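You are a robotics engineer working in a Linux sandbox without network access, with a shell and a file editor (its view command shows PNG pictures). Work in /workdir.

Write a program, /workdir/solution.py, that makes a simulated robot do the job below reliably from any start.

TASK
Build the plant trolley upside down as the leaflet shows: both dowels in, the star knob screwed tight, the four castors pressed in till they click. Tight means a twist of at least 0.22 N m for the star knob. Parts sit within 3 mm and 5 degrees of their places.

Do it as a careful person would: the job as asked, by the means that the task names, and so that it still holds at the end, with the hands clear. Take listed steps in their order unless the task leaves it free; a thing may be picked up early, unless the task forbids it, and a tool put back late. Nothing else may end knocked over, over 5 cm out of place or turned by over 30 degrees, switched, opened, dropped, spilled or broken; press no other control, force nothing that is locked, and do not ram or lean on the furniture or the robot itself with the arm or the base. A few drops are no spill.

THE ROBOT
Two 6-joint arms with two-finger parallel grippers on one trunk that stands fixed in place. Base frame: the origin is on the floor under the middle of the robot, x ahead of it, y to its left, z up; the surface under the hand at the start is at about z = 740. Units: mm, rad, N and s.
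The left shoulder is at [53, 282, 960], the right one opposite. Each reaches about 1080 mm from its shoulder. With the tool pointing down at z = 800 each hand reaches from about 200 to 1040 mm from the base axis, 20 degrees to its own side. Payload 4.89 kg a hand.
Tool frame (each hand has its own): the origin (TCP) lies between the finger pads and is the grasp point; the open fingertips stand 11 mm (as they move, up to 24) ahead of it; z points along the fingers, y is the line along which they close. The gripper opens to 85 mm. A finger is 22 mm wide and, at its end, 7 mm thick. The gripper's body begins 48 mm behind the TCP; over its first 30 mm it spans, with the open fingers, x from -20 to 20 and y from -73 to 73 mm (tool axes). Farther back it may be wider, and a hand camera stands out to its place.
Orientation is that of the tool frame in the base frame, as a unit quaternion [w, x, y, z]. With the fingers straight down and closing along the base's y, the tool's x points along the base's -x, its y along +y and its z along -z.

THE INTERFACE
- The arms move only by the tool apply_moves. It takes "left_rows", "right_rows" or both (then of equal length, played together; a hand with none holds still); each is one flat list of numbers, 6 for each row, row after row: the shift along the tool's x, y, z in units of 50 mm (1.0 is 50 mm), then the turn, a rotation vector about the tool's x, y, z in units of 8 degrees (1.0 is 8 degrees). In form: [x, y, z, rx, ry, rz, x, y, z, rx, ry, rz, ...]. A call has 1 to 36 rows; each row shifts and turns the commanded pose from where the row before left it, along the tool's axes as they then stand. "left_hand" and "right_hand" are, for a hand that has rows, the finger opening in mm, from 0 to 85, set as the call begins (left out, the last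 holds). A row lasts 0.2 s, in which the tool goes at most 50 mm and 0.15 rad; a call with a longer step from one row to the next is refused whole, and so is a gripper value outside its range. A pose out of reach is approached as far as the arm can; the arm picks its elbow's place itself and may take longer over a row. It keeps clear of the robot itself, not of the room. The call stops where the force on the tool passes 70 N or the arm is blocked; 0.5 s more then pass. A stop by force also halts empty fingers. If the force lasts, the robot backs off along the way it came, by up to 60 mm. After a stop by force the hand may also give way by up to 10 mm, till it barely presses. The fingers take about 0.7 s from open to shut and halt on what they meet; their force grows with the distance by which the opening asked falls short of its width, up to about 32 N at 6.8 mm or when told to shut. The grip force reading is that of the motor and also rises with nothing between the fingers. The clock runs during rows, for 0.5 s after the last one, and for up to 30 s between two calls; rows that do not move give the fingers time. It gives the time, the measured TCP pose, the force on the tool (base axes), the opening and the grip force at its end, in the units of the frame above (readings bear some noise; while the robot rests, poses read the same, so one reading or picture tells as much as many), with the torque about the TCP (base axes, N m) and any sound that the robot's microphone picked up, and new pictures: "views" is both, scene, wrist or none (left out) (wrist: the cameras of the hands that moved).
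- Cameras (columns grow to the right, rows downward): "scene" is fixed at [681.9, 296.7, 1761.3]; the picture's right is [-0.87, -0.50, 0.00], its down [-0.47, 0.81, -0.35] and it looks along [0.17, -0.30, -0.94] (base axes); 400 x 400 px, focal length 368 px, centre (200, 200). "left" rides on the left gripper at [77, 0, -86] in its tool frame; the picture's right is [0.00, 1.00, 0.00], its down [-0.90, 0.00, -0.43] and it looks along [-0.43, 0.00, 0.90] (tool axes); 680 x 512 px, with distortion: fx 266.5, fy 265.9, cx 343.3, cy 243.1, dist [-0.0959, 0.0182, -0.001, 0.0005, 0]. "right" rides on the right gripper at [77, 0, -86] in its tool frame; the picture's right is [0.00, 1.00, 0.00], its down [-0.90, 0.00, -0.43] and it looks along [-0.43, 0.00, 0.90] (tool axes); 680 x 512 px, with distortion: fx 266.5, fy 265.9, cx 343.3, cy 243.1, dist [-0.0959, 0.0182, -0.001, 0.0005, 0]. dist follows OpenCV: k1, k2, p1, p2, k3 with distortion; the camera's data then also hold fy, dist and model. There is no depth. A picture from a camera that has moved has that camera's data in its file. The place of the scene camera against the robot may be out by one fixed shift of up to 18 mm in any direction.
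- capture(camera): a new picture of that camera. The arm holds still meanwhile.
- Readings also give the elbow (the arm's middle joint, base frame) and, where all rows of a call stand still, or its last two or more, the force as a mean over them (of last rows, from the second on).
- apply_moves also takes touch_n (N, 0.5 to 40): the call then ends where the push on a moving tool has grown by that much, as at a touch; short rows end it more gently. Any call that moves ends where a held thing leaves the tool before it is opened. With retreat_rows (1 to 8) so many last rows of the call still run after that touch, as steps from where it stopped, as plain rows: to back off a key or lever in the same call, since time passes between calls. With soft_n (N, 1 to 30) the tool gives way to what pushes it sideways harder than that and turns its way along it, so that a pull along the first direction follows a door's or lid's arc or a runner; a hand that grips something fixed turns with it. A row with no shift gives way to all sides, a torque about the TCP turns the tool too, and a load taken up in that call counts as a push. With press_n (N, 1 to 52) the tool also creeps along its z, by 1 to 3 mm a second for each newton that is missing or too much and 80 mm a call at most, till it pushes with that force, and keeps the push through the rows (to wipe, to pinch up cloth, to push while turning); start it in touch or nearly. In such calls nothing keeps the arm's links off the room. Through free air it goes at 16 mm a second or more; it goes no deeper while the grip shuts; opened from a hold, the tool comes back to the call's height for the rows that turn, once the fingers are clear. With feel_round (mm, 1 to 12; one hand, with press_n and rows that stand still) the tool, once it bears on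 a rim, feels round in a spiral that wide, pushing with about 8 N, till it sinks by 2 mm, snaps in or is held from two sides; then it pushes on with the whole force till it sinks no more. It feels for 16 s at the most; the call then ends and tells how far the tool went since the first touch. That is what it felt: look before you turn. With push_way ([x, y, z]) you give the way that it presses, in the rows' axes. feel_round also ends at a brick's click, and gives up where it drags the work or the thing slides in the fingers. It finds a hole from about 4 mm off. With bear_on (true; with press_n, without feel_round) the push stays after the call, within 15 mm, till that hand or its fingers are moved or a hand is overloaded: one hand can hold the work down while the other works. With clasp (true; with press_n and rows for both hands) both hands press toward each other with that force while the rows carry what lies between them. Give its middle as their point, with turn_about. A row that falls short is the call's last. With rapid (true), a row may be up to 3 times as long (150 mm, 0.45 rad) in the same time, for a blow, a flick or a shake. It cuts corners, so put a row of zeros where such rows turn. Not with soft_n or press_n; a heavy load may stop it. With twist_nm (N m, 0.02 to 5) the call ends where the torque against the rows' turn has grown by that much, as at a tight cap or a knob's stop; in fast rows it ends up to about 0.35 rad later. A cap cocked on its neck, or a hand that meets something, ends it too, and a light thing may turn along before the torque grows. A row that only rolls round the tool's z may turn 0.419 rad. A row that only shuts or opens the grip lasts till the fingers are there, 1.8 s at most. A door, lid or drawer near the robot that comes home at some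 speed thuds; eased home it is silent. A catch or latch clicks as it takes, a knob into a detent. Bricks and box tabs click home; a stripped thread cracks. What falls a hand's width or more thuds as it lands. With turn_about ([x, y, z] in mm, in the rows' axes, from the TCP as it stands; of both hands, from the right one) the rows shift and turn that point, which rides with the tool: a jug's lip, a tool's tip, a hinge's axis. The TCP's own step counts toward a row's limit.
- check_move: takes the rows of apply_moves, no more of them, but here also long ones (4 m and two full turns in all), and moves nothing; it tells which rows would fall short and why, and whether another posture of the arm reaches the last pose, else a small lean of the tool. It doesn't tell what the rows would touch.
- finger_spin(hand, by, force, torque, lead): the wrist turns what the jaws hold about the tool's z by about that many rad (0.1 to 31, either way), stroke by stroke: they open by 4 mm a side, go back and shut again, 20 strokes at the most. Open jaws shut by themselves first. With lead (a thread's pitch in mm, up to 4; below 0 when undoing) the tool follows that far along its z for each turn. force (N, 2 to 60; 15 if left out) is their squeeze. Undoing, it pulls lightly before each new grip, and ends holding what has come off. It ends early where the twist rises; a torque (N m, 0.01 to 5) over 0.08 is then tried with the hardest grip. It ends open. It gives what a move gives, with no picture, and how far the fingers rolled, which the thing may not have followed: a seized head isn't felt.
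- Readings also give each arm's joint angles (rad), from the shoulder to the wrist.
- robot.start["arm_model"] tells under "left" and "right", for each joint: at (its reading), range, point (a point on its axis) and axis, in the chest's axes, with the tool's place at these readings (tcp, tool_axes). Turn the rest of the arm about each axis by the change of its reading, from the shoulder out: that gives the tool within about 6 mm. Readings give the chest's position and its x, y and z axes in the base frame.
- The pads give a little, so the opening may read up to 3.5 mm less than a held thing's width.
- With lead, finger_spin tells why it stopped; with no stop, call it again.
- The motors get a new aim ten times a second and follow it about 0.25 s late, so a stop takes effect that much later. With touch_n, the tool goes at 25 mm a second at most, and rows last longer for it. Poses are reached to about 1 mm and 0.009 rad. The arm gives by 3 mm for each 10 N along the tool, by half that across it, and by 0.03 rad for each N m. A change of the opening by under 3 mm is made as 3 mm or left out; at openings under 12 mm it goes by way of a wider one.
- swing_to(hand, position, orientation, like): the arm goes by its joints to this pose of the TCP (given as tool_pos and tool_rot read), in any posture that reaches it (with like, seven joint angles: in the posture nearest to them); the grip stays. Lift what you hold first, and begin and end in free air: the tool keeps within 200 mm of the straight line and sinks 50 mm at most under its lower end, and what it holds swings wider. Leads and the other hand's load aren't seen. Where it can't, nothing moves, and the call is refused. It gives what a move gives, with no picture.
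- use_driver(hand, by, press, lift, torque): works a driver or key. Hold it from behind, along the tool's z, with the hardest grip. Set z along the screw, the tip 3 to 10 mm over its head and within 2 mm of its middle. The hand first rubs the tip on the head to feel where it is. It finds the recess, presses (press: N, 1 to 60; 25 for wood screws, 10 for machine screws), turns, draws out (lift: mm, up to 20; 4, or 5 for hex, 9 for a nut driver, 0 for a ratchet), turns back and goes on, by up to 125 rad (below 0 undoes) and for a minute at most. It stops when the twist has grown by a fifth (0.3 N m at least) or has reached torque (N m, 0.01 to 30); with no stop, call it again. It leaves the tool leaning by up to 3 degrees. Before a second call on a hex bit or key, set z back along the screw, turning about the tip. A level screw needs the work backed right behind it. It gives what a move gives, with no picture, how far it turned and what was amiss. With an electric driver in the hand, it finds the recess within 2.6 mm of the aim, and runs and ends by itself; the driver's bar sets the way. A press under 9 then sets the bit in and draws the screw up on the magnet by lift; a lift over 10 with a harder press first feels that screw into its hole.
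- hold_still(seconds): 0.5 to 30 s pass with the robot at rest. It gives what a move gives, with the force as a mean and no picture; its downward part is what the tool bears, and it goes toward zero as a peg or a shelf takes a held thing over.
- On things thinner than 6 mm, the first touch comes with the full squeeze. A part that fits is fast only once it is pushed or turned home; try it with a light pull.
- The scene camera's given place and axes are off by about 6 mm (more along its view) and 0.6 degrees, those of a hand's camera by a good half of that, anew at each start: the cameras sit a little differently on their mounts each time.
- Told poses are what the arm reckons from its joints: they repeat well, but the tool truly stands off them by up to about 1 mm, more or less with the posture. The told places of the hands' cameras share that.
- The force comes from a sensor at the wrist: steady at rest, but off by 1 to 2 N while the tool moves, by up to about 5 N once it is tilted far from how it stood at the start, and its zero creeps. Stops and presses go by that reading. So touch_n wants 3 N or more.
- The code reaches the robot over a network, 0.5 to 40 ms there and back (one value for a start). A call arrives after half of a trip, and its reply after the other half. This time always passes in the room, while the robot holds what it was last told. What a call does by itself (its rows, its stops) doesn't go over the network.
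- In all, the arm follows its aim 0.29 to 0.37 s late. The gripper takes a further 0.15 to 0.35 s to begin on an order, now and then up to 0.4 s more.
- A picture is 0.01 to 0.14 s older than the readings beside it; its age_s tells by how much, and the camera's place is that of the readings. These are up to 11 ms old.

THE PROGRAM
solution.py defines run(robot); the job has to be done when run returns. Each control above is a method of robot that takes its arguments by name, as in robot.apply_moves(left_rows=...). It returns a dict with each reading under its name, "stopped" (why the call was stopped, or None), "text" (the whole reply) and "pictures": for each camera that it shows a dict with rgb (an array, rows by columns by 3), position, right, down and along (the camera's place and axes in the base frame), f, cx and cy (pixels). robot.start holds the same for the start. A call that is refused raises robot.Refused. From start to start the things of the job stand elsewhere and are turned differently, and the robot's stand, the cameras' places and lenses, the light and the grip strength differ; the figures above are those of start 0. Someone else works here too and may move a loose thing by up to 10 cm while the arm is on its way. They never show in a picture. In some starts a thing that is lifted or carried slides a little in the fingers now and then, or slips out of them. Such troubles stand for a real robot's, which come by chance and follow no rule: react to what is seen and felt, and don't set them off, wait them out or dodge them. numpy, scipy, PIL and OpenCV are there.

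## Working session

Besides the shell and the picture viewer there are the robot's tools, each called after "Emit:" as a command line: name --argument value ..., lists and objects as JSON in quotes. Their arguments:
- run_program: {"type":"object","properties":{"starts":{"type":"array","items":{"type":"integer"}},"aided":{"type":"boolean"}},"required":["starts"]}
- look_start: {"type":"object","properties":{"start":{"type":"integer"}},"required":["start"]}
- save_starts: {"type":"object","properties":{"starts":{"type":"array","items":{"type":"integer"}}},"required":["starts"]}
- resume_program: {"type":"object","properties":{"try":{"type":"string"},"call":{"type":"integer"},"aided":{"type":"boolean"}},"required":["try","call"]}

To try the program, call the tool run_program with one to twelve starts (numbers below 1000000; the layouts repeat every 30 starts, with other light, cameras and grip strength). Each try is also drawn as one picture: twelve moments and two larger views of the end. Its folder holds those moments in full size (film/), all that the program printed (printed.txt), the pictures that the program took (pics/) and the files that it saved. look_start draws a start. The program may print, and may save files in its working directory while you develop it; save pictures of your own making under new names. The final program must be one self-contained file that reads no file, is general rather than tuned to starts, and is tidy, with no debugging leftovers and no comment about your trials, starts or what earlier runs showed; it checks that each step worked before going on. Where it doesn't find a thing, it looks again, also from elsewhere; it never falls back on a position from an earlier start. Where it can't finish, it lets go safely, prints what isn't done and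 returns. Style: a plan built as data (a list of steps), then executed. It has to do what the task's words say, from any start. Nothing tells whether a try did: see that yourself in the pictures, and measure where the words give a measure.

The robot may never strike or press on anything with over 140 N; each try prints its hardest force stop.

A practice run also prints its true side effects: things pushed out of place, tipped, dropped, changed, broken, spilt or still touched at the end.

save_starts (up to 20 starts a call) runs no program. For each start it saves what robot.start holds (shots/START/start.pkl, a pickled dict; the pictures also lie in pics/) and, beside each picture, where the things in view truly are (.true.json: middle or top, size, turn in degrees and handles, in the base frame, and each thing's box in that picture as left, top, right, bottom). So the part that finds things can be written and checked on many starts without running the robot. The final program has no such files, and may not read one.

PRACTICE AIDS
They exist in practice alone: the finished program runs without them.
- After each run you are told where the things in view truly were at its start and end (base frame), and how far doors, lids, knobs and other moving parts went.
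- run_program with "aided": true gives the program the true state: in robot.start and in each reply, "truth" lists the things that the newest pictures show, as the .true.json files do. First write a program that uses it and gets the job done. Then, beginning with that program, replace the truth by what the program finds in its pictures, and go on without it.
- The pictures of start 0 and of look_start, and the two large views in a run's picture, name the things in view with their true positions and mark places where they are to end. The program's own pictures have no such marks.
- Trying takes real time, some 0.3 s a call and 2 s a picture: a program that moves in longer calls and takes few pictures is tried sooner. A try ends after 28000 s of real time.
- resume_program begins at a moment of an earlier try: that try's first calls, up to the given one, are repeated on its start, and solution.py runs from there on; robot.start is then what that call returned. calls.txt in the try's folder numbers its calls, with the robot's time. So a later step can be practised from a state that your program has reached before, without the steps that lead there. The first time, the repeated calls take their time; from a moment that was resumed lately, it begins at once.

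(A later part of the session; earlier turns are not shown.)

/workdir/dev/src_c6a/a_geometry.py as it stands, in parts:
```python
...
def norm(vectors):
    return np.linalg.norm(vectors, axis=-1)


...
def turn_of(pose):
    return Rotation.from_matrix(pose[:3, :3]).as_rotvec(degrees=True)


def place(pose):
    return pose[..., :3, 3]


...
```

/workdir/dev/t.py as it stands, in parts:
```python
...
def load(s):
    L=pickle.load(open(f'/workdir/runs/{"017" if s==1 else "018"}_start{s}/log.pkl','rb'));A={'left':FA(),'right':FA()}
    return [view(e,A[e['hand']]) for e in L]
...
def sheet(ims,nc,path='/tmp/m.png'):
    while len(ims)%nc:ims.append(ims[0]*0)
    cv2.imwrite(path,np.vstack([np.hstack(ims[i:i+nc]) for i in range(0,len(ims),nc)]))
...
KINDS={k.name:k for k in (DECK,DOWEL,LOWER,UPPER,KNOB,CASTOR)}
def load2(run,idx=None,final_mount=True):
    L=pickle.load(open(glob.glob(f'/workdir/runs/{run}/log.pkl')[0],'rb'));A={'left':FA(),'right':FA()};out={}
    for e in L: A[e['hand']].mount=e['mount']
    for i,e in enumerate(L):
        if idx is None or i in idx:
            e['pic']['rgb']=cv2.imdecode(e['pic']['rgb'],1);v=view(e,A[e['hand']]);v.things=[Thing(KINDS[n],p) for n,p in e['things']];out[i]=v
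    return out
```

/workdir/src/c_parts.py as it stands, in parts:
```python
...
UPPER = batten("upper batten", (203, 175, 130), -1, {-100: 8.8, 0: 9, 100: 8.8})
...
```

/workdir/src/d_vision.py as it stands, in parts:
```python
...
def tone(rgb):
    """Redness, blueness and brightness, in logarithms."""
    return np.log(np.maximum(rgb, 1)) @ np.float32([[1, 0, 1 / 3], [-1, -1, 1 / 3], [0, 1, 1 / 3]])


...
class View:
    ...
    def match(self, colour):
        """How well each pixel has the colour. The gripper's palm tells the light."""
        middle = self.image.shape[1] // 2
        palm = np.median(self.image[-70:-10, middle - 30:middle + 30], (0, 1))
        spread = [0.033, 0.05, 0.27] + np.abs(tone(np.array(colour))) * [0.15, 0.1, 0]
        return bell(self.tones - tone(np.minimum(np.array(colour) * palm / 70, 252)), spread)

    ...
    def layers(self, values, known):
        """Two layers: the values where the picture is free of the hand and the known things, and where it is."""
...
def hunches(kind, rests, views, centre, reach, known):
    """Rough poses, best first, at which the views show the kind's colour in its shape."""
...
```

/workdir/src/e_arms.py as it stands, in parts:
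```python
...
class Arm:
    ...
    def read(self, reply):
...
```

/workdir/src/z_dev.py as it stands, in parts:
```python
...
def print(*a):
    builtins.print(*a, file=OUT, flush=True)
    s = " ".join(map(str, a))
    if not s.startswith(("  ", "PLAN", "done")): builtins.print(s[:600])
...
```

```bash
cd /workdir && cat src/h_cell.py src/i_plan.py
```

```text
# ------------------------------------------------------------------ the cell

STIFFNESS = 1.6     # N for each mm that a hand is told to go beyond what it bears on
MISSED = 4.5        # a part that bears so far above its place has missed the hole


class Cell:
    """The two arms, what is known of the table, and the skills that the plan is carried out with."""

    def __init__(self, robot, wanted):
        self.arms = [Arm(robot, side) for side in ("left", "right")]
        self.floor = Floor()
        self.deck, self.loose = None, []
        self.missing = [(kind, None) for kind in wanted]    # with the place where each was last
        self.failures = []

    @property
    def fitted(self):
        return [self.deck, *self.deck.riders] if self.deck else []

    @property
    def things(self):
        return self.fitted + self.loose

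    def part(self, kind):
        return next(thing for thing in self.fitted if thing.kind is kind)

    # ---- moving through free air

    def travel(self, arm, goal, jaws=None):
        """To the goal or as near as the arm reaches, no higher over things than needed.

        An empty hand stops above the goal if things may be in the way there.
        """
        self.floor.furnish([thing for thing in self.things if thing is not arm.load])
        points = hand_points(round(max(arm.gap, jaws or 0)))
        if arm.load:
            points = np.vstack([points, carry(arm.hold, arm.load.shape.points)])
        if arm.deviation() > 1:
            arm.aim = arm.pose
        way = arm.route(goal)
        lifts = np.maximum(self.floor.depth(self.floor.shunned, carry(way, points)) + 10, 0)
        order = np.arange(len(way))
        lifts = (lifts - 6 * np.maximum(np.abs(order[:, None] - order) - 1, 0)).max(1)
        high = arm.drawn_in(np.array([raised(pose, lift) for pose, lift in zip(way, lifts)]))
        clearance = 0 if arm.load else max(self.floor.depth(self.floor.feared, carry(way[-1], points)) + 6, 0)
        arm.move(*high, raised(way[-1], clearance), jaws=jaws)
        if arm.stopped:
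            raise Trouble(f"the {arm.side} arm met something on its way")
        arm.trim(1.3)

    def park(self, arm):
        point = arm.shoulder + [560, 40 * np.sign(arm.shoulder[1]), 70]
        if norm(place(arm.aim) - point) > 20:
            self.travel(arm, shift(point) @ arm.facing(point, 30, 20))

    def make_room_for(self, arm):
        for other in self.arms:
            if other is not arm:
                self.park(other)

    # ---- finding things

    def look_at(self, arm, point, angle, distance):
        """A picture of the point from so far off, with the hand leaning toward it from one side."""
        self.make_room_for(arm)
        tool = shift(point) @ arm.facing(point, angle, 32) @ shift(-15, 0, -distance)
        self.travel(arm, tool, jaws=None if arm.load else 85)
        return arm.look()

    def look_round(self, arm, point, distance=150):
        return [self.look_at(arm, point, angle, distance + extra) for angle, extra in ((25, 40), (70, 0))]

    def find_deck(self):
        """Its pose, roughly. Of the octagon's eight ways round, the holes tell the right one."""
        for (ahead, aside), arm in product(((800, 130), (850, 400), (600, 0)), self.arms):
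            point = np.array([ahead, aside * np.sign(arm.shoulder[1]), TABLE])
            view = self.look_at(arm, point, 25, 260)
            seat_camera(view)
            found = search(DECK, DECK.rests, [view], point, (400, 450), [], tries=4)
            if found:
                decks = [Thing(DECK, DECK.levelled(found.pose) @ turn(yaw * UP)) for yaw in range(0, 360, 45)]
                for deck in decks:
                    fit([(deck, view)], {deck: [4, 4, 4, 0.05, 0.05, 2]})
                return max(decks, key=lambda deck: deck.support)
        raise Trouble("the deck is nowhere to be seen")

    def calibrate(self):
        """Finds the deck, and fits each camera's mount on it and on the pads."""
        self.deck = deck = self.find_deck()
        for arm in self.arms:
            for back in (30, 0, 70):
                views = self.look_round(arm, deck.at - back * ALONG, 80 + back)
                seat_camera(views[0])
                fit([(thing, view) for view in views for thing in (deck, view.hand)], {deck: [8, 8, 8, 0.01, 0.01, 4]},
                    windows=(12, 9, 6, 4, 3, 2, 2), mount_slack=[2, 2, 2, 0.4, 0.4, 0.4])
                if min(deck.support, views[0].hand.support) > 0.65:
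                    break
            if deck.support < 0.5:
                raise Trouble(f"the {arm.side} camera does not show the deck clearly")

    def follow_deck(self):
        """Finds the deck anew, with what is on it. It is taken to have turned as little as may be."""
        deck, arm = self.deck, min(self.arms, key=lambda arm: arm.load is not None)
        last, results = deck.pose, []
        views = self.look_round(arm, deck.at, 200)
        for _, hunch in [(0, last)] + hunches(DECK, DECK.rests, views, deck.at, (250, 250), [])[:3]:
            yaw = wrap(bearing(hunch[:3, 0]) - bearing(last[:3, 0]), 45)
            deck.pose = shift((place(hunch) - place(last)) * [1, 1, 0]) @ last @ turn(yaw * UP)
            fit([(deck, view) for view in views], {deck: [8, 8, 2, 0.02, 0.02, 5]}, self.things, (12, 9, 6, 4, 3, 2, 2))
            results.append((deck.support, deck.pose))
        support, pose = max(results, key=lambda result: result[0])
        deck.pose = pose if support > 0.5 else last

    def survey(self, farther_out=0):
        """Looks over the table for the missing parts, and maps it."""
        deck, views = self.deck, []
        for arm in reversed(self.arms):
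            side = np.sign(arm.shoulder[1]) * ACROSS
            middle = deck.at + farther_out * side
            views.append(self.look_at(arm, middle + 40 * ALONG + 100 * side, 45, 170))
            views += self.look_round(arm, middle - 70 * ALONG + 290 * side)
            views.append(self.look_at(arm, middle - 260 * ALONG + 60 * side, 25, 200))
        for any_rest in (False, True):
            self.take_stock(views, deck.at - 120 * ALONG, (300, 560), any_rest)
        self.floor.survey(views, self.things, deck)

    def take_stock(self, views, centre, reach, any_rest=True):
        for entry in list(self.missing):
            kind = entry[0]
            thing = search(kind, kind.ways_to_lie if any_rest else kind.rests[:1], views, centre, reach, self.things)
            if thing:
                self.missing = [other for other in self.missing if other is not entry]
                self.loose.append(thing)

    def lose(self, thing):
        self.loose.remove(thing)
        self.missing.append((thing.kind, thing.at))

    def loose_parts(self, kind):
        """The loose parts of a kind. What went missing is looked for where it was last, then everywhere."""
        for last in [last for _, last in self.missing if last is not None]:
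            point = np.r_[last[:2], self.deck.at[2]]
            for arm in sorted(self.arms, key=lambda arm: norm(arm.shoulder - point)):
                if any(other is last for _, other in self.missing):
                    self.take_stock(self.look_round(arm, point), point, (220, 220))
        self.missing = [(lost, None) for lost, _ in self.missing]
        for farther_out in (0, -90, 110):
            if not any(thing.kind is kind for thing in self.loose):
                self.survey(farther_out)
        return [thing for thing in self.loose if thing.kind is kind]

    # ---- taking and leaving

    def sight(self, thing, views):
        """Fits a loose thing to new views, searching nearby if it fits poorly. Tells whether it lies unexpectedly."""
        start, others = thing.pose, [other for other in self.things if other is not thing]
        surprise = mistaken(thing, views, [4] * 6, self.things)
        locate(thing, views, self.things)
        if thing.support < 0.6:
            match = search(thing.kind, thing.kind.ways_to_lie, views, thing.at, (80, 80), others)
            if match and match.support > max(thing.support + 0.06, 0.55):
                thing.pose, thing.support, surprise = match.pose, match.support, True
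        latest = Thing(thing.kind, thing.pose)
        fit([(latest, views[-1])], {latest: [0.5] * 6}, others)
        if min(thing.support, latest.support) < 0.4:
            thing.pose = start
            self.lose(thing)
            raise Trouble(f"the {thing.kind.name} is not where it was")
        return surprise

    def grasp(self, transfer):
        arm, thing, grip = transfer.arm, transfer.thing, transfer.grip
        self.make_room_for(arm)
        thing.pose, views = transfer.start, []
        for back, up in ((60, 65), (0, 45)):
            tool = thing.pose @ grip.approach
            self.travel(arm, shift(up * UP - back * unit(tool[:3, 2] * [1, 1, 0])) @ tool, jaws=85)
            views.append(arm.look())
        surprise = self.sight(thing, views)
        tool = thing.pose @ grip.approach
        if surprise or not arm.reaches(tool):
            raise Trouble(f"the {thing.kind.name} does not lie as that grip needs it")
        self.failures.append(tool)
        arm.move(raised(tool, 32), jaws=grip.opening)
        arm.trim()
        arm.move(raised(tool, 6), step=4, touch_n=8, rest=0)
        if not arm.stopped:
            arm.move(tool, step=3, touch_n=8)
        if norm(place(arm.pose) - place(tool)) > 2.5:
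            self.withdraw(arm)
            raise Trouble(f"the hand met something above the {thing.kind.name}")
        arm.move(wait=2, jaws=0)
        if not -3.5 < arm.gap - grip.width < (2 if transfer.final else 5):
            self.let_go(arm, grip)
            self.lose(thing)
            raise Trouble(f"the fingers did not get the {thing.kind.name} as meant")
        self.failures.pop()
        error = inverse(arm.pose) @ tool
        arm.hold = shift(place(error) * [1, 0, 1]) @ turn(turn_of(error) * ACROSS) @ inverse(grip.tool)
        arm.load, arm.grip = thing, grip

    def holds_fast(self, arm):
        """Tries with a light pull whether the held part is fast to the work."""
        level = raised(arm.aim, arm.push)
        arm.move(level)
        idle = arm.force[2]
        arm.move(raised(level, 4), step=4)
        pull = idle - arm.force[2]
        arm.move(level, step=4)
        return pull > 4

    def withdraw(self, arm, height=50):
        arm.move(*arm.drawn_in(np.array([raised(arm.pose, height * share) for share in (0.5, 1)])), step=20)

    def let_go(self, arm, grip):
        arm.load = None
        arm.move(arm.aim @ shift(-20 * UP), wait=4, jaws=grip.opening, step=10, rest=0)
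        self.withdraw(arm, 35)

    def check_hold(self, arm, view):
        """Sees whether the held thing has slid in the fingers."""
        thing, slack = arm.load, [4, 0.2, 4, 0.1, 5, 0.15]
        slides = [arm.pose @ shift(x, 0, z) @ turn_about(place(arm.hold), angle * ACROSS) @ inverse(arm.pose)
                  for x, z, angle in product(range(-16, 17, 8), range(-16, 17, 8), range(-60, 61, 20))]
        mistaken(thing, [view], slack, [], slides)
        held = thing.pose
        for _ in range(2):
            refine(thing, [view], slack, [])
        slid, support = thing.pose, thing.support
        thing.pose = held
        refine(thing, [view], [0.5, 0.2, 0.5, 0.1, 0.3, 0.15], [])
        if support > max(thing.support + 0.06, 0.4):
            thing.pose, thing.support = slid, support
        arm.hold = inverse(arm.pose) @ thing.pose

    def lower(self, arm, tool, feels=2):
        """Straight down till the load bears, feeling for the hole if that is early. Returns how far short it ends."""
        def short():
            return place(arm.pose)[2] - place(tool)[2]

        arm.move(raised(tool, -3), step=3, touch_n=5)
        for _ in range(feels):
            if short() > MISSED:
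                before = short()
                arm.move(raised(arm.aim, -2), step=2, rest=0)
                arm.move(rest=5, press_n=8, feel_round=4, push_way=(-UP @ arm.aim[:3, :3]).tolist())
                arm.aim = raised(arm.pose, 0 if arm.stopped else -8 / STIFFNESS)
                if short() > before - 3:
                    break
                if short() > MISSED:
                    arm.move(raised(arm.aim, -short() - 3), step=3, touch_n=5)
        return short()

    def set_down(self, arm):
        """Lowers the held thing till it bears on something, and lets go."""
        thing = arm.load
        self.lower(arm, raised(arm.aim, TABLE - thing.at[2]), feels=0)
        arm.ease()
        thing.pose = thing.kind.levelled(thing.pose)
        self.let_go(arm, arm.grip)

    def lay_down(self, arm, pose):
        self.travel(arm, raised(pose, 45 if arm.holds_askew else 22) @ inverse(arm.hold))
        self.check_hold(arm, arm.look())
        if not arm.holds_askew and arm.reaches(pose @ inverse(arm.hold)):
            arm.move(raised(pose, 22) @ inverse(arm.hold))
        self.set_down(arm)

    def put_away(self, arm):
        """Lays the held thing on the bare table, with as little turning of the hand as may be."""
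        self.withdraw(arm, 30)
        poses = resting_poses(arm.load.kind, self.floor, self.arms)
        tools = poses @ inverse(arm.hold)
        costs = effort(arm, arm.grip.opening, tools, self.floor) + np.abs(tools - arm.aim)[:, :3, :3].sum((1, 2)) / 5
        if not np.isfinite(costs).any():
            raise Trouble(f"there is no clear place for the {arm.load.kind.name}")
        self.lay_down(arm, poses[costs.argmin()])

    def recover(self):
        """After trouble: puts down what is still held, notes what was dropped and lifts the hands."""
        for arm in self.arms:
            for put_down in (self.put_away, self.set_down):
                try:
                    if arm.load:
                        put_down(arm)
                except Trouble as trouble:
                    print(trouble)
            while arm.dropped:
                self.lose(arm.dropped.pop())
                self.withdraw(arm, 30)

    # ---- fitting

    def offer(self, arm, step, work, seat):
        """Brings the held part into its place, seat being its pose in the work's axes, without force."""
        def tool(height):
            return raised(work.pose @ seat @ inverse(arm.hold), height)

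        def look():
            view = arm.look()
            self.check_hold(arm, view)
            if arm.holds_askew:
                raise Trouble(f"the {arm.load.kind.name} has slid too far in the fingers")
            refine(self.deck, [view], [3, 3, 1, 0.01, 0.01, 2.6], self.things)
            if work is not self.deck:
                refine(work, [view], [0.3, 0.3, 0.05, 0.01, 0.01, 0.2], self.things)
            return self.deck.support

        for _ in range(3):
            self.travel(arm, shift(-45 * unit(tool(0)[:3, 2] * [1, 1, 0])) @ tool(step.entry + 25))
            if look() < 0.4:
                self.follow_deck()
                continue
            self.travel(arm, tool(step.entry + 8))
            look()
            if not arm.reaches(tool(0)):
                break
            arm.move(tool(step.entry + 4))
            arm.trim()
            short = self.lower(arm, tool(step.rest))
            if short <= MISSED:
                return
            self.withdraw(arm, step.entry + 20 - short)
        raise Trouble(f"the {arm.load.kind.name} does not go in")

    def press(self, arm, force, until=None):
        """Pushes straight down with up to so much force, or till the sound until is heard, and eases off."""
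        arm.heard = ""
        for share in (0.8, 1, 1):
            more = share * force / STIFFNESS - arm.push
            if more > 1.5 and not (until and until in arm.heard):
                arm.move(raised(arm.aim, -more), step=4)
        arm.ease()

    def push_home(self, arm, home):
        self.press(arm, 12)

    def click_in(self, arm, home):
        self.press(arm, 33, until="snap")
        if "snap" not in arm.heard and not self.holds_fast(arm):
            raise Trouble(f"the {arm.load.kind.name} did not click")

    def screw_tight(self, arm, home, pitch=1.25):
        """Turns the held knob clockwise, stroke by stroke, till it pries the jaws apart or holds the wrist back.

        Either takes about 0.5 N m. Each stroke begins with the hand as it grips the knob in the pose home.
        """
        knob, grip, stroke = arm.load, arm.grip, arm.load.kind.stroke
        axis, start = knob.at, raised(arm.aim, arm.push)

        def arc(first, last, push=0.0):
            return [raised(turn_about(axis, -angle * UP) @ start, -push - angle * pitch / 360)
                    for angle in np.linspace(first, last, 1 + int(np.ceil(abs(last - first) / 7.5)))[1:]]

        def turned(pose):
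            return -turn_of(pose @ inverse(start))[2]

        if not self.holds_fast(arm):
            arm.move(*arc(0, stroke, push=4))
            if not self.holds_fast(arm):
                arm.move(*arc(stroke, 0, push=-6))
                raise Trouble("the thread did not take")
        start = shift(knob.at - place(home)) @ home @ grip.tool
        arm.load, snug = None, arm.gap
        for _ in range(60):
            arm.move(*arc(turned(arm.aim), 0), wait=5, jaws=grip.opening)
            arm.trim(1.2)
            arm.move(*arc(0, stroke), wait=5, jaws=0, twist_nm=0.45)
            snug = min(snug, arm.gap)
            if arm.gap < grip.width - 4:
                break
            angle, lags, signs = turned(arm.pose) if arm.stopped else stroke, [], 0
            while angle < stroke + 5 and (lags or arm.stopped or snug + 0.6 < arm.gap):
                arm.move(*arc(angle, angle + 2.5))
                angle += 2.5
                lags.append(angle - turned(arm.pose))
                signs = signs + 1 if arm.gap > snug + 0.25 or lags[-1] > lags[0] + 1.2 else 0
                if signs == 2:
                    arm.move(*arc(angle, angle - 1))
                    knob.pose = arm.pose @ inverse(grip.tool)
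                    return
            start = raised(start, -stroke * pitch / 360)
        self.let_go(arm, grip)
        raise Trouble("the star knob does not come tight")

    def confirm(self, arm, step, thing, work, seat):
        """Lets go and sees that the part sits in its place. If it was felt to be fast, only its height is in doubt."""
        self.let_go(arm, arm.grip)
        views = []
        for back in (0, 60):
            self.travel(arm, shift(-back * unit(arm.aim[:3, 2] * [1, 1, 0])) @ arm.aim, jaws=85)
            views.append(arm.look())
        refine(self.deck, views, [2, 2, 1, 0.01, 0.01, 2.6], self.things)
        locate(thing, views, self.things)
        foot = shift(thing.kind.foot)
        error = inverse(work.pose @ seat @ foot) @ thing.pose @ foot
        aside, above = norm(place(error)[:2]), place(error)[2]
        askew = norm(turn_of(error)) if len(thing.kind.yaws) == 2 else tilt_of(error)
        if step.rest:
            if thing.support > 0.55 and above > 4:
                raise Trouble(f"the {thing.kind.name} stands {above:.1f} mm above its place")
        elif thing.support < 0.4:
            self.lose(thing)
            raise Trouble(f"the {thing.kind.name} is not seen in its place")
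        elif max(aside, above) > 2.8 or askew > 4.5:
            raise Trouble(f"the {thing.kind.name} sits {max(aside, above):.1f} mm and {askew:.0f} degrees off")
        thing.pose = work.pose @ seat @ foot @ turn(bearing(error[:3, 0]) * UP) @ inverse(foot)
        self.loose.remove(thing)
        self.deck.take_on(thing)

    def fit_part(self, step, onto, spot):
        self.failures = []
        for _ in range(16):
            try:
                things, work = self.loose_parts(step.kind), self.part(onto)
                if not things:
                    break
                goal = work.pose @ shift(spot) @ turn(step.yaw * UP)
                there = [thing for thing in things if norm(thing.at - place(goal)) < thing.shape.radius + 10]
                transfer = best_transfer(self.arms, there or things, goal, self.floor, self.things, self.failures)
                if not transfer:
                    self.lose((there or things)[0])
                    raise Trouble(f"no hand reaches the {step.kind.name}")
                arm, seat = transfer.arm, inverse(work.pose) @ transfer.end
                self.grasp(transfer)
                begun = there and step.rest and transfer.final and tilt_of(transfer.thing.pose) < 15
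                if not (begun and self.holds_fast(arm)):
                    arm.move(raised(arm.aim, 20), step=8, rest=0)
                    if not transfer.final:
                        self.lay_down(arm, transfer.end)
                        continue
                    self.offer(arm, step, work, seat)
                step.fasten(self, arm, work.pose @ seat)
                return self.confirm(arm, step, transfer.thing, work, seat)
            except Trouble as trouble:
                print(f"{step.name}: {trouble}")
                self.recover()
        raise Trouble(f"no {step.kind.name} was found that could be fitted")

    def carry_out(self, step):
        """Fills the step's places, the farthest first."""
        def distance(entry):
            return norm(place(self.part(entry[0]).pose @ shift(entry[1]))[:2])

        for onto, spot in sorted(step.places, key=distance, reverse=True):
            self.fit_part(step, onto, spot)


# ---------------------------------------------------------------------- plan

@dataclass
class Step:
    name: str
    kind: Kind
    places: list        # for each part: what it is fitted to, and where its foot ends in that part's axes
    entry: float        # so far above that it first meets the work
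    fasten: callable
    rest: float = 0.0   # so far above that it rests before it is made fast
    yaw: float = 0.0


PLAN = [
    Step("put in the dowels", DOWEL, [(DECK, (x, 0, -10)) for x in (-60, 60)], 10, Cell.push_home),
    Step("lay the lower batten over stud and dowels", LOWER, [(DECK, (0, 0, 0))], 27, Cell.push_home),
    Step("lay the upper batten across it", UPPER, [(LOWER, (0, 0, -9))], 27, Cell.push_home, yaw=90),
    Step("screw the star knob tight", KNOB, [(DECK, (0, 0, 18))], 9, Cell.screw_tight, rest=7.5),
    Step("press in the castors", CASTOR, [(batten, (x, 0, 9)) for batten in (LOWER, UPPER) for x in (-100, 100)],
         15, Cell.click_in, rest=3),
]


def run(robot):
    cell = Cell(robot, [step.kind for step in PLAN for _ in step.places])
    to_do = list(PLAN)
    try:
        cell.calibrate()
        cell.survey()
        while to_do:
            cell.carry_out(to_do[0])
            print("done:", to_do.pop(0).name)
    except (Trouble, robot.Refused) as trouble:
        print(f"stopped: {trouble}; not done:", ", ".join(step.name for step in to_do))
        cell.recover()
    for arm in cell.arms:
        try:
            cell.park(arm)
        except (Trouble, robot.Refused) as trouble:
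            print(trouble)
```

```bash
cd /workdir && cat src/a_geometry.py src/e_arms.py src/f_floor.py src/g_planner.py; cat dev/build.sh
```

```text
"""Builds the plant trolley upside down: dowels, crossed battens, star knob, castors.

Each part is found by fitting its shape to the hand cameras' pictures. The plan at the end of
the file says where each part goes and how it is made fast there. Units: mm, N, degrees.
"""
from dataclasses import dataclass, replace
from functools import cached_property, lru_cache
from itertools import product

import cv2
import numpy as np
from scipy.ndimage import maximum_filter
from scipy.spatial import ConvexHull
from scipy.spatial.transform import Rotation

TABLE = 740.0
ALONG, ACROSS, UP = np.eye(3)


class Trouble(Exception):
    """A step did not work out; the message says what was seen or felt."""


# ------------------------------------------------------------------ geometry

def norm(vectors):
    return np.linalg.norm(vectors, axis=-1)


def unit(vectors):
    return vectors / (norm(vectors)[..., None] + 1e-12)


def wrap(angle, period=360.0):
    return (angle + period / 2) % period - period / 2


def shift(*offset):
    """Poses are 4 x 4 matrices; this one only moves."""
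    pose = np.eye(4)
    pose[:3, 3] = np.ravel(offset)
    return pose


def turn(vector):
    """The pose that turns by this rotation vector, given in degrees."""
    pose = np.eye(4)
    pose[:3, :3] = cv2.Rodrigues(np.radians(np.asarray(vector, float)))[0]
    return pose


def raised(pose, height):
    return shift(0, 0, height) @ pose


def turn_about(point, vector):
    return shift(point) @ turn(vector) @ shift(-point)


def turn_of(pose):
    return Rotation.from_matrix(pose[:3, :3]).as_rotvec(degrees=True)


def place(pose):
    return pose[..., :3, 3]


def carry(pose, points):
    return points @ np.swapaxes(pose[..., :3, :3], -1, -2) + place(pose)[..., None, :]


def inverse(pose):
    return np.linalg.inv(pose)


def bearing(vectors):
    return np.degrees(np.arctan2(vectors[..., 1], vectors[..., 0]))


def tilt_of(pose):
    return np.degrees(np.arccos(np.clip(pose[2, 2], -1, 1)))


def swing_onto(direction, other):
    """The rotation vector of the least turn from one direction to the other."""
    return unit(np.cross(direction, other)) * np.degrees(np.arccos(np.clip(direction @ other, -1, 1)))


def attitude(azimuth, lean):
    """Tool pointing down and leaning toward the azimuth, jaws level, camera in front."""
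    return turn(azimuth * UP) @ turn(-lean * ACROSS) @ turn(180 * ALONG)


# ---------------------------------------------------------------------- arms

STILL = np.zeros(6)


class Arm:
    """One arm: its reach, its last readings and the pose that it was last told (aim)."""

    def __init__(self, robot, side):
        self.robot, self.side = robot, side
        model = robot.start["arm_model"][side]
        points, axes = np.array(model["point"]), np.array(model["axis"])
        self.shoulder = robot.start["chest position"] + points[0] @ robot.start["chest axes"]
        self.offset = (points[5] - points[0]) @ axes[1]
        self.length = norm(np.cross(np.diff(points[[0, 3, 4]], axis=0), axes[1])).sum()
        self.link = abs((points[6] - points[5]) @ axes[5])
        self.hand = (model["tcp"] - points[5]) @ model["tool_axes"][2]
        self.roll_limit = np.degrees(model["range"][6][1])
        self.mount = np.eye(4)      # how the camera stands off its told place
        self.load = self.grip = self.hold = None    # the held thing, its grip and its pose in the tool's axes
        self.dropped, self.heard = [], ""
        self.read(robot.start)
        self.aim = self.pose

    def read(self, reply):
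        def value(name):
            return np.array(reply[f"{self.side}_{name}"], float)
        self.pose = shift(value("tool_pos"))
        self.pose[:3, :3] = Rotation.from_quat(np.roll(value("tool_rot"), -1)).as_matrix()
        self.force, self.torque, self.gap = value("contact_force"), value("ft_torque"), float(value("finger_gap"))
        self.stopped = reply["stopped"]
        self.heard += reply.get("heard") or ""

    def posture(self, tools):
        """For tool poses: the arm's bearing, the reach to spare, the last joint's roll and the wrist's height."""
        pointing = tools[..., :3, 2]
        wrist = place(tools) - self.hand * pointing - self.shoulder
        swing = np.radians(bearing(wrist)) - np.arcsin(np.clip(self.offset / norm(wrist[..., :2]), -1, 1))
        sideways = np.stack([-np.sin(swing), np.cos(swing), 0 * swing], -1)
        link = unit(np.cross(pointing, sideways))
        wrist = wrist - self.link * link
        roll = bearing(np.einsum("...i,...ij->...j", -link, tools[..., :3, :2]))
        return np.degrees(swing), self.length - norm(np.cross(wrist, sideways)), roll, wrist[..., 2] + self.shoulder[2]

    def strain(self, tools):
        """What it costs to work in these poses: nothing far from every limit, infinite beyond one."""
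        _, spare, roll, height = self.posture(tools)
        margins = np.array([(spare - 7) / 30, (self.roll_limit - 2.5 - np.abs(roll)) / 6,
                            (height - TABLE - 80) / 40, (tools[..., 2, 2] + 0.28) / -0.25])
        return np.where(margins.min(0) < 0, np.inf, 0.3 * np.maximum(1 - margins, 0).sum(0))

    def reaches(self, tool):
        _, spare, roll, _ = self.posture(tool)
        return spare > 1.5 and abs(roll) < self.roll_limit - 0.5

    def facing(self, point, angle, lean):
        """An attitude at the point, turned off the arm's own bearing to the side that the wrist is on."""
        roll = self.posture(self.aim)[2]
        side = -np.sign(roll if abs(roll) > 60 else self.shoulder[1])
        return attitude(self.posture(shift(point) @ attitude(0, 0))[0] + side * angle, lean)

    def drawn_in(self, tools):
        """A row of poses, each moved toward the shoulder as far as it and its neighbours need."""
        inward = unit((self.shoulder - place(tools)) * [1, 1, 0])
        steps = np.arange(0, 400, 4)
        trials = np.repeat(tools[None], len(steps), 0)
        trials[..., :3, 3] += steps[:, None, None] * inward
        needed = steps[(self.posture(trials)[1] > 7).argmax(0)]
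        order = np.arange(len(tools))
        tools = tools.copy()
        tools[:, :3, 3] += (needed - 20 * np.abs(order[:, None] - order)).max(1)[:, None] * inward
        return tools

    def route(self, goal):
        """Poses from the aim to the goal, turning the way round that the last joint allows."""
        ends = np.array([self.aim, goal])
        swing, _, roll, _ = self.posture(ends)
        about = np.diff(swing + roll)[0]
        yaw = about + wrap(np.diff(bearing(ends[:, :3, 1]))[0] - about)
        tip = turn_of(inverse(self.aim) @ turn(-yaw * UP) @ goal)
        way = place(goal) - place(self.aim)
        shares = np.linspace(0, 1, 2 + int(max(norm(way) / 35, np.hypot(yaw, norm(tip)) / 7.5)))
        return self.drawn_in(np.array([shift(share * way) @ turn_about(place(self.aim), share * yaw * UP)
                                       @ self.aim @ turn(share * tip) for share in shares]))

    def rows_to(self, goal, step):
        """Rows for a straight move of the aim to the goal. They are rounded as the robot would round them."""
        start, move = self.aim, inverse(self.aim) @ goal
        way, swing, rows = place(move), turn_of(move), []
        for share in np.linspace(0, 1, 2 + int(max(norm(way) / step, norm(swing) / 8) * 0.98))[1:]:
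            row = inverse(self.aim) @ start @ shift(share * way) @ turn(share * swing)
            row = np.r_[place(row), turn_of(row)].round(1)
            self.aim = self.aim @ shift(row[:3]) @ turn(row[3:])
            rows.append(row / [50, 50, 50, 8, 8, 8])
        return rows

    def move(self, *goals, step=45, wait=0, rest=2, jaws=None, **options):
        """Straight through the goals, with still rows before (wait) and after (rest)."""
        rows = [STILL] * wait + [row for goal in goals for row in self.rows_to(goal, step)] + [STILL] * rest
        if jaws is not None:
            options[f"{self.side}_hand"] = float(jaws)
        for first in range(0, len(rows), 36):
            options[f"{self.side}_rows"] = np.ravel(rows[first:first + 36]).tolist()
            self.read(self.robot.apply_moves(**options))
            if self.stopped:
                self.aim = self.pose
                break
        if self.load:
            self.load.pose = self.pose @ self.hold
            if self.gap < self.grip.width - 6 or "left the tool" in (self.stopped or ""):
                self.dropped.append(self.load)
                self.load = None
                raise Trouble(f"the {self.dropped[-1].kind.name} slipped out of the fingers")

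    def deviation(self):
        """How far the measured pose stands off the aim, in mm or about as many degrees."""
        error = inverse(self.aim) @ self.pose
        return max(norm(place(error)), 1.3 * norm(turn_of(error)))

    def trim(self, allowed=0.45):
        """In free air: takes out a deviation that is more than allowed."""
        goal = self.aim
        for _ in range(2):
            if self.deviation() > allowed:
                self.aim = self.pose
                self.move(goal)

    @property
    def push(self):
        """How far the aim lies under the measured pose."""
        return place(self.pose)[2] - place(self.aim)[2]

    @property
    def holds_askew(self):
        """Whether the held thing has slid or swung so far in the fingers that its pose is in doubt."""
        error = self.grip.tool @ self.hold
        return norm(place(error)) > 8 + self.load.shape.radius / 20 or norm(turn_of(error)) > 16

    def ease(self):
        """Takes the downward push off."""
        if self.push > 1:
            self.move(raised(self.aim, self.push - 0.5), step=8)

    def look(self):
        return View(self.robot.capture(camera=self.side)["pictures"][self.side], self)


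# --------------------------------------------------------------------- floor

def disc(radius):
    return cv2.getStructuringElement(cv2.MORPH_ELLIPSE, (2 * round(radius / Floor.CELL) + 1,) * 2)


class Floor:
    """Heights on a grid over the table: those that are known (sure) and those that are feared."""
    CELL = 2.5
    XS, YS = np.arange(200, 1400, CELL), np.arange(-900, 900, CELL)

    def __init__(self):
        self.ground = np.full((len(self.XS), len(self.YS)), TABLE, np.float32)
        self.clutter = self.ground + 60
        self.bare = np.zeros(self.ground.shape, np.uint8)
        self.furnish([])

    def cells(self, points):
        return (points[..., :2] - [self.XS[0], self.YS[0]]) / self.CELL

    def survey(self, views, things, deck):
        """Tells the deck's mat and the bare table by their colours. Anything else on the mat is a low holder."""
        def plain(colour, z):
            total = sum(view.flatten(view.layers(view.match(colour), things), self.XS, self.YS, z) for view in views)
            return cv2.morphologyEx(np.uint8(total[..., 0] > 0.2 * total[..., 1] + 0.01), cv2.MORPH_CLOSE, disc(3))

        mat_level = deck.at[2] - DECK.height(UPRIGHT)
        mat = plain(MAT_COLOUR, mat_level)
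        patches = cv2.morphologyEx(mat, cv2.MORPH_OPEN, disc(5))
        under_deck, extent = np.zeros_like(mat), np.zeros_like(mat)
        paint(under_deck, self.cells(deck.pieces()[0])[:, ::-1], 1)
        labels = cv2.connectedComponents(patches | cv2.dilate(under_deck, disc(15)))[1]
        joined = (patches | under_deck) & np.uint8(labels == labels[under_deck > 0][0])
        paint(extent, cv2.boxPoints(cv2.minAreaRect(cv2.findNonZero(joined))), 1)
        table = cv2.morphologyEx(plain(TABLE_COLOUR, TABLE) & ~extent, cv2.MORPH_OPEN, disc(25))
        self.bare = cv2.morphologyEx(table | extent, cv2.MORPH_CLOSE, disc(20)) & ~extent
        holders = cv2.morphologyEx(extent & ~mat, cv2.MORPH_OPEN, disc(3))
        self.ground = np.where(extent, mat_level, TABLE).astype(np.float32)
        self.clutter = self.ground + np.float32(np.where(extent | self.bare, 17 * holders, 60))

    def furnish(self, things):
        """Puts these things, and no others, on the map."""
        tops = np.zeros_like(self.ground)
        for corners in sorted((corners for thing in things for corners in thing.pieces()), key=lambda c: c[:, 2].max()):
            paint(tops, self.cells(corners)[:, ::-1], corners[:, 2].max())
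        self.sure = np.maximum(self.ground, tops)
        self.feared = np.maximum(self.clutter, cv2.dilate(tops, disc(3)))
        self.shunned = cv2.dilate(self.feared, disc(20))

    def depth(self, heights, points):
        """How far the deepest of the points (along the last axis but one) lies under these heights."""
        i, j = np.moveaxis(np.clip(self.cells(points).round(), 0, np.array(heights.shape) - 1).astype(int), -1, 0)
        return (heights[i, j] - points[..., 2]).max(-1)

    def crowding(self, points):
        return np.maximum(self.depth(self.sure, points), 0) + np.clip(self.depth(self.feared, points) + 1, 0, 40) / 8

    def clearings(self, radius, near):
        """A few places near the point with room for a thing of that radius on the bare table."""
        room = cv2.distanceTransform(self.bare & (self.sure == TABLE), cv2.DIST_L2, 5) * self.CELL
        i, j = np.nonzero(room > min(radius, room.max() - 5))
        places, found = np.c_[self.XS[i], self.YS[j], np.full(len(i), TABLE)], []
        while len(places) and len(found) < 4 and room.max() > 30:
            found.append(places[norm(places - near).argmin()])
            places = places[norm(places - found[-1]) > 100]
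        return found


# ------------------------------------------------------------ choosing grips

@dataclass
class Transfer:
    """One arm takes the thing, which has the pose start, to the pose end: its goal or a place to lay it down."""
    cost: float
    arm: Arm
    grip: Grip
    thing: Thing
    start: np.ndarray
    end: np.ndarray
    final: bool


PAD_SPOTS = {(0, 9): 0.8, (0, 3.5): 1.1, (-8, 3): 1.3, (8, 3): 1.3}     # (across, back from the tip): cost
REGRIP = 2.5    # what it costs to lay a thing down and take it anew


def effort(arm, opening, tools, floor, blind=0.5, failures=()):
    """What it costs to grip in these tool poses; more with slanting jaws, the camera underneath, or like a failure."""
    cost = arm.strain(tools) + blind * (tools[..., 2, 0] < -0.1) + 6 * np.maximum(np.abs(tools[..., 2, 1]) - 0.15, 0)
    reached = np.isfinite(cost)
    cost[reached] += floor.crowding(carry(tools[reached], hand_points(opening)))
    for failure in failures:
        cost += 2 * np.exp(-(((tools - failure) / [0.4, 0.4, 0.4, 20]) ** 2).sum((-1, -2)))
    return cost


def fitting_effort(arm, grip, goals, stroke, floor):
    if not grip.final:
        return np.full(len(goals), np.inf)
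    tools = np.array([goals @ turn(-angle * UP) @ grip.tool for angle in {0, stroke}])
    unbroken = np.ptp(arm.posture(tools)[2], axis=0) < 150
    return np.where(unbroken, effort(arm, grip.opening, tools, floor, blind=3).sum(0), np.inf)


def makeshift_grips(arm, thing, floor, failures):
    """For each of its pinches, the grips that best suit the thing where it lies now. They serve only to move it."""
    hands = np.array([attitude(azimuth, lean) @ turn(tip * ALONG) @ turn(roll * UP) for azimuth, lean, tip, roll in
                      product(range(0, 360, 8), (0, 15, 30, 40, 50, 60), (0, -10, 10), (0, 180))])
    hands = turn(-turn_of(thing.pose)) @ hands
    found = []
    for pinch in thing.kind.pinches:
        axes = np.vstack([pinch.axes, np.negative(pinch.axes)])
        swings = np.array([swing_onto(hand[:3, 1], axes[(axes @ hand[:3, 1]).argmax()]) for hand in hands])
        near = norm(swings) < 15
        askew = np.array([shift(point) @ hand for point in pinch.points for hand in hands[near]]).reshape(-1, 4, 4)
        square = np.array([shift(point) @ turn(swing) @ hand for point in pinch.points
                           for hand, swing in zip(hands[near], swings[near])]).reshape(-1, 4, 4)
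        misfit = np.tile(norm(swings[near]), len(pinch.points)) / 25
        for (across, back), spot_cost in PAD_SPOTS.items():
            to_tcp = shift(-across, 0, back - fingertip(pinch.width))
            x, y, z = np.moveaxis(carry(inverse(square @ to_tcp), thing.shape.points), -1, 0)
            by_the_pads = (np.abs(x) < 13) & (z < fingertip(pinch.width) + 1.5)
            in_the_way = by_the_pads & (np.abs(y) > pinch.width / 2 + 1.2) | (z < -40)
            for play, play_cost in ((20, 0.0), (10, 0.5)):
                grip = Grip(None, None, pinch.width, spot_cost + play_cost, False, play)
                cost = effort(arm, grip.opening, thing.pose @ askew @ to_tcp, floor, failures=failures) + misfit
                cost[in_the_way.any(1)] = np.inf
                found += [replace(grip, tool=square[i] @ to_tcp, approach=askew[i] @ to_tcp, cost=grip.cost + misfit[i])
                          for i in np.argsort(cost)[:3] if np.isfinite(cost[i])]
    return found


def resting_poses(kind, floor, arms):
    """Poses in which a thing of the kind can be laid on the bare table between the arms."""
    spots = floor.clearings(kind.shape.radius + 35, np.mean([arm.shoulder for arm in arms], 0) + 660 * ALONG)
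    return np.reshape([shift(spot + kind.height(lay) * UP) @ turn(yaw * UP) @ lay
                       for spot, lay, yaw in product(spots, kind.lays, range(0, 360, 20))], (-1, 4, 4))


def best_transfer(arms, things, goal, floor, everything, failures):
    """The cheapest first leg that brings one of the things (all of a kind) with its foot to the goal, or None.

    If no grip suits both ends well, the thing is laid on the table, as often as needed, for a change of grip.
    """
    kind = things[0].kind
    twins = np.array(kind.twins)
    goals = np.array([goal @ turn(yaw * UP) @ shift(np.negative(kind.foot)) for yaw in kind.yaws])

    def cheapest(ways, ends, end_costs, final):
        options = []
        for thing in things:
            floor.furnish([other for other in everything if other is not thing])
            starts = thing.pose @ twins
            for (arm, grip), end_cost in zip(ways, end_costs):
                tools = starts @ grip.approach
                cost = effort(arm, grip.opening, tools, floor, failures=failures) + grip.cost
                if np.isfinite(cost.min() + end_cost.min(initial=np.inf)):
                    now, first, last = (arm.posture(poses)[2] for poses in (arm.aim, tools[:, None], ends @ grip.tool))
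                    cost = cost[:, None] + end_cost + np.abs(first - now) / 2000 + np.abs(last - first) / 400
                    i, j = np.unravel_index(cost.argmin(), cost.shape)
                    options.append(Transfer(cost[i, j], arm, grip, thing, starts[i], ends[j], final))
        return sorted(options, key=lambda option: option.cost)[:1]

    ways = list(product(arms, kind.grips))
    floor.furnish(everything)
    fitting = np.array([fitting_effort(arm, grip, goals, kind.stroke, floor) for arm, grip in ways])
    options = cheapest(ways, goals, fitting, True)
    if options and options[0].cost < REGRIP:
        return options[0]

    floor.furnish([other for other in everything if other not in things[:1]])
    ways += [(arm, grip) for arm in arms for grip in makeshift_grips(arm, things[0], floor, failures)]
    floor.furnish(everything)
    lays = resting_poses(kind, floor, arms)
    laying = np.array([effort(arm, grip.opening, lays @ grip.tool, floor) for arm, grip in ways])
    laying = np.minimum(laying, 2 + laying / 10) + REGRIP
    settled = np.reshape([kind.levelled(lay) for lay in lays], (-1, 1, 4, 4))
    taking = np.array([effort(arm, grip.opening, settled @ twins @ grip.tool, floor).min(1) + grip.cost
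                       for arm, grip in ways[:len(fitting)]])
    onward = np.full(len(lays), 12.0)
    for _ in range(3):
        rest_of_way = np.c_[fitting, laying[:len(fitting)] + onward].min(1)
        onward = np.minimum(onward, (taking + rest_of_way[:, None]).min(0))
    options += cheapest(ways, lays, laying + onward, False)
    return min(options, key=lambda option: option.cost, default=None)
#!/bin/bash
# build.sh            -> final program;  build.sh dev ['python line' ...] -> with logging
cd /workdir; cat src/[a-y]_*.py > solution.py
if [ "$1" = dev ]; then shift; cat src/z_dev.py >> solution.py; for l in "$@"; do echo "$l" >> solution.py; done; fi
python -m pyflakes solution.py 2>/dev/null; python -c "import solution" && wc -l solution.py
```

```bash
cd /workdir && cat > dev/e18.py <<'EOF'
exec(open('/workdir/dev/t.py').read())
L=pickle.load(open('runs/034_start19/log.pkl','rb'))
idx=[i for i,e in enumerate(L) if any('upper' in x['name'] and abs(x['centre'][0]-913)<3 and abs(x['centre'][1]-46)<3 for x in e['truth'])]
print(idx[:10],len(idx),[(x['centre'],x['tilt'],x['yaw']) for x in L[idx[0]]['truth'] if 'upper' in x['name']])
V=load2('034_start19',idx[:4]); ims=[]
vs=[V[i] for i in idx[:2]]; known=[t for t in vs[0].things if t.kind is not UPPER]
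print([(t.kind.name,t.at) for t in known])
print([ (k.name,norm(tone(np.array(k.colour))-tone(np.array(UPPER.colour)))) for k in KINDS.values()])
for sc,p in hunches(UPPER,UPPER.ways_to_lie,vs,np.array([920,40,770]),(220,220),known)[:24]: print(round(sc,2),place(p),turn_of(p))
alike = [thing for thing in known if norm(tone(thing.kind.colour) - tone(UPPER.colour)) < 0.3]
ims=[v.rgb[:,:,::-1] for v in vs]+[np.uint8(np.dstack([v.layers(v.match(UPPER.colour)*v.off_mat,alike)[...,0]]*3)*255) for v in vs]
sheet(ims,2)
EOF
rm -f /tmp/m.png; python dev/e18.py
```

```text
[44, 45, 46, 47, 48, 49, 50, 51, 52, 53] 56 [([913.0, 46.0, 795.0], 12, 2.0)]
[('deck', array([965.06,  40.25, 769.14])), ('dowel', array([965.12, 100.25, 772.14])), ('dowel', array([965.  , -19.75, 772.14])), ('lower batten', array([965.06,  40.25, 778.14])), ('star knob', array([ 849.84, -129.87,  771.41])), ('castor', array([ 844.98, -310.92,  803.78])), ('castor', array([ 844.9 , -226.02,  803.45])), ('castor', array([ 924.62, -225.94,  803.51])), ('castor', array([ 924.65, -310.91,  803.69]))]
[('deck', np.float64(0.3692638415411331)), ('dowel', np.float64(0.10615174977327597)), ('lower batten', np.float64(0.22969217882800355)), ('upper batten', np.float64(0.0)), ('star knob', np.float64(0.7619223557323306)), ('castor', np.float64(0.7184047990359292))]
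0.24 [1124.52  -58.01  758.  ] [68.32 70.75 70.75]
0.24 [1124.52  -58.01  758.  ] [-70.22  67.81 -67.81]
0.24 [1124.52  -58.01  758.  ] [ 70.22 -67.81 -67.81]
0.24 [1124.52  -58.01  758.  ] [-68.32 -70.75  70.75]
0.24 [1124.52  -33.61  758.  ] [68.32 70.75 70.75]
0.24 [1124.52  -33.61  758.  ] [-70.22  67.81 -67.81]
0.23 [1124.52  -28.74  758.  ] [ 70.22 -67.81 -67.81]
0.23 [1124.52  -28.74  758.  ] [-68.32 -70.75  70.75]
0.23 [1085.48  -58.01  798.  ] [ 70.22 -67.81 -67.81]
0.23 [1085.48  -58.01  798.  ] [-68.32 -70.75  70.75]
0.22 [1085.48  -58.01  798.  ] [68.32 70.75 70.75]
0.22 [1085.48  -58.01  798.  ] [-70.22  67.81 -67.81]
0.21 [1100.12  -28.74  782.  ] [68.32 70.75 70.75]
0.21 [1100.12  -28.74  782.  ] [-70.22  67.81 -67.81]
0.18 [1124.52  -58.01  771.5 ] [ 0.  0. 88.]
0.18 [1124.52  -58.01  771.5 ] [129.48 125.04   0.  ]
0.18 [1124.52  -58.01  766.12] [ 30.89 -31.99 -87.89]
0.18 [1124.52  -58.01  766.12] [ 102.49 -106.13  -38.63]
0.17 [1119.64  -58.01  766.12] [31.7  30.61 84.1 ]
0.17 [1119.64  -58.01  766.12] [105.67 102.04  37.14]
0.15 [948.85  54.22 782.12] [39.98  1.4   3.84]
0.15 [948.85  54.22 782.12] [139.93   4.89   1.78]
0.15 [948.85  54.22 782.12] [   2.1   -60.27 -165.6 ]
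0.15 [948.85  54.22 782.12] [   5.86 -167.77  -61.06]
```

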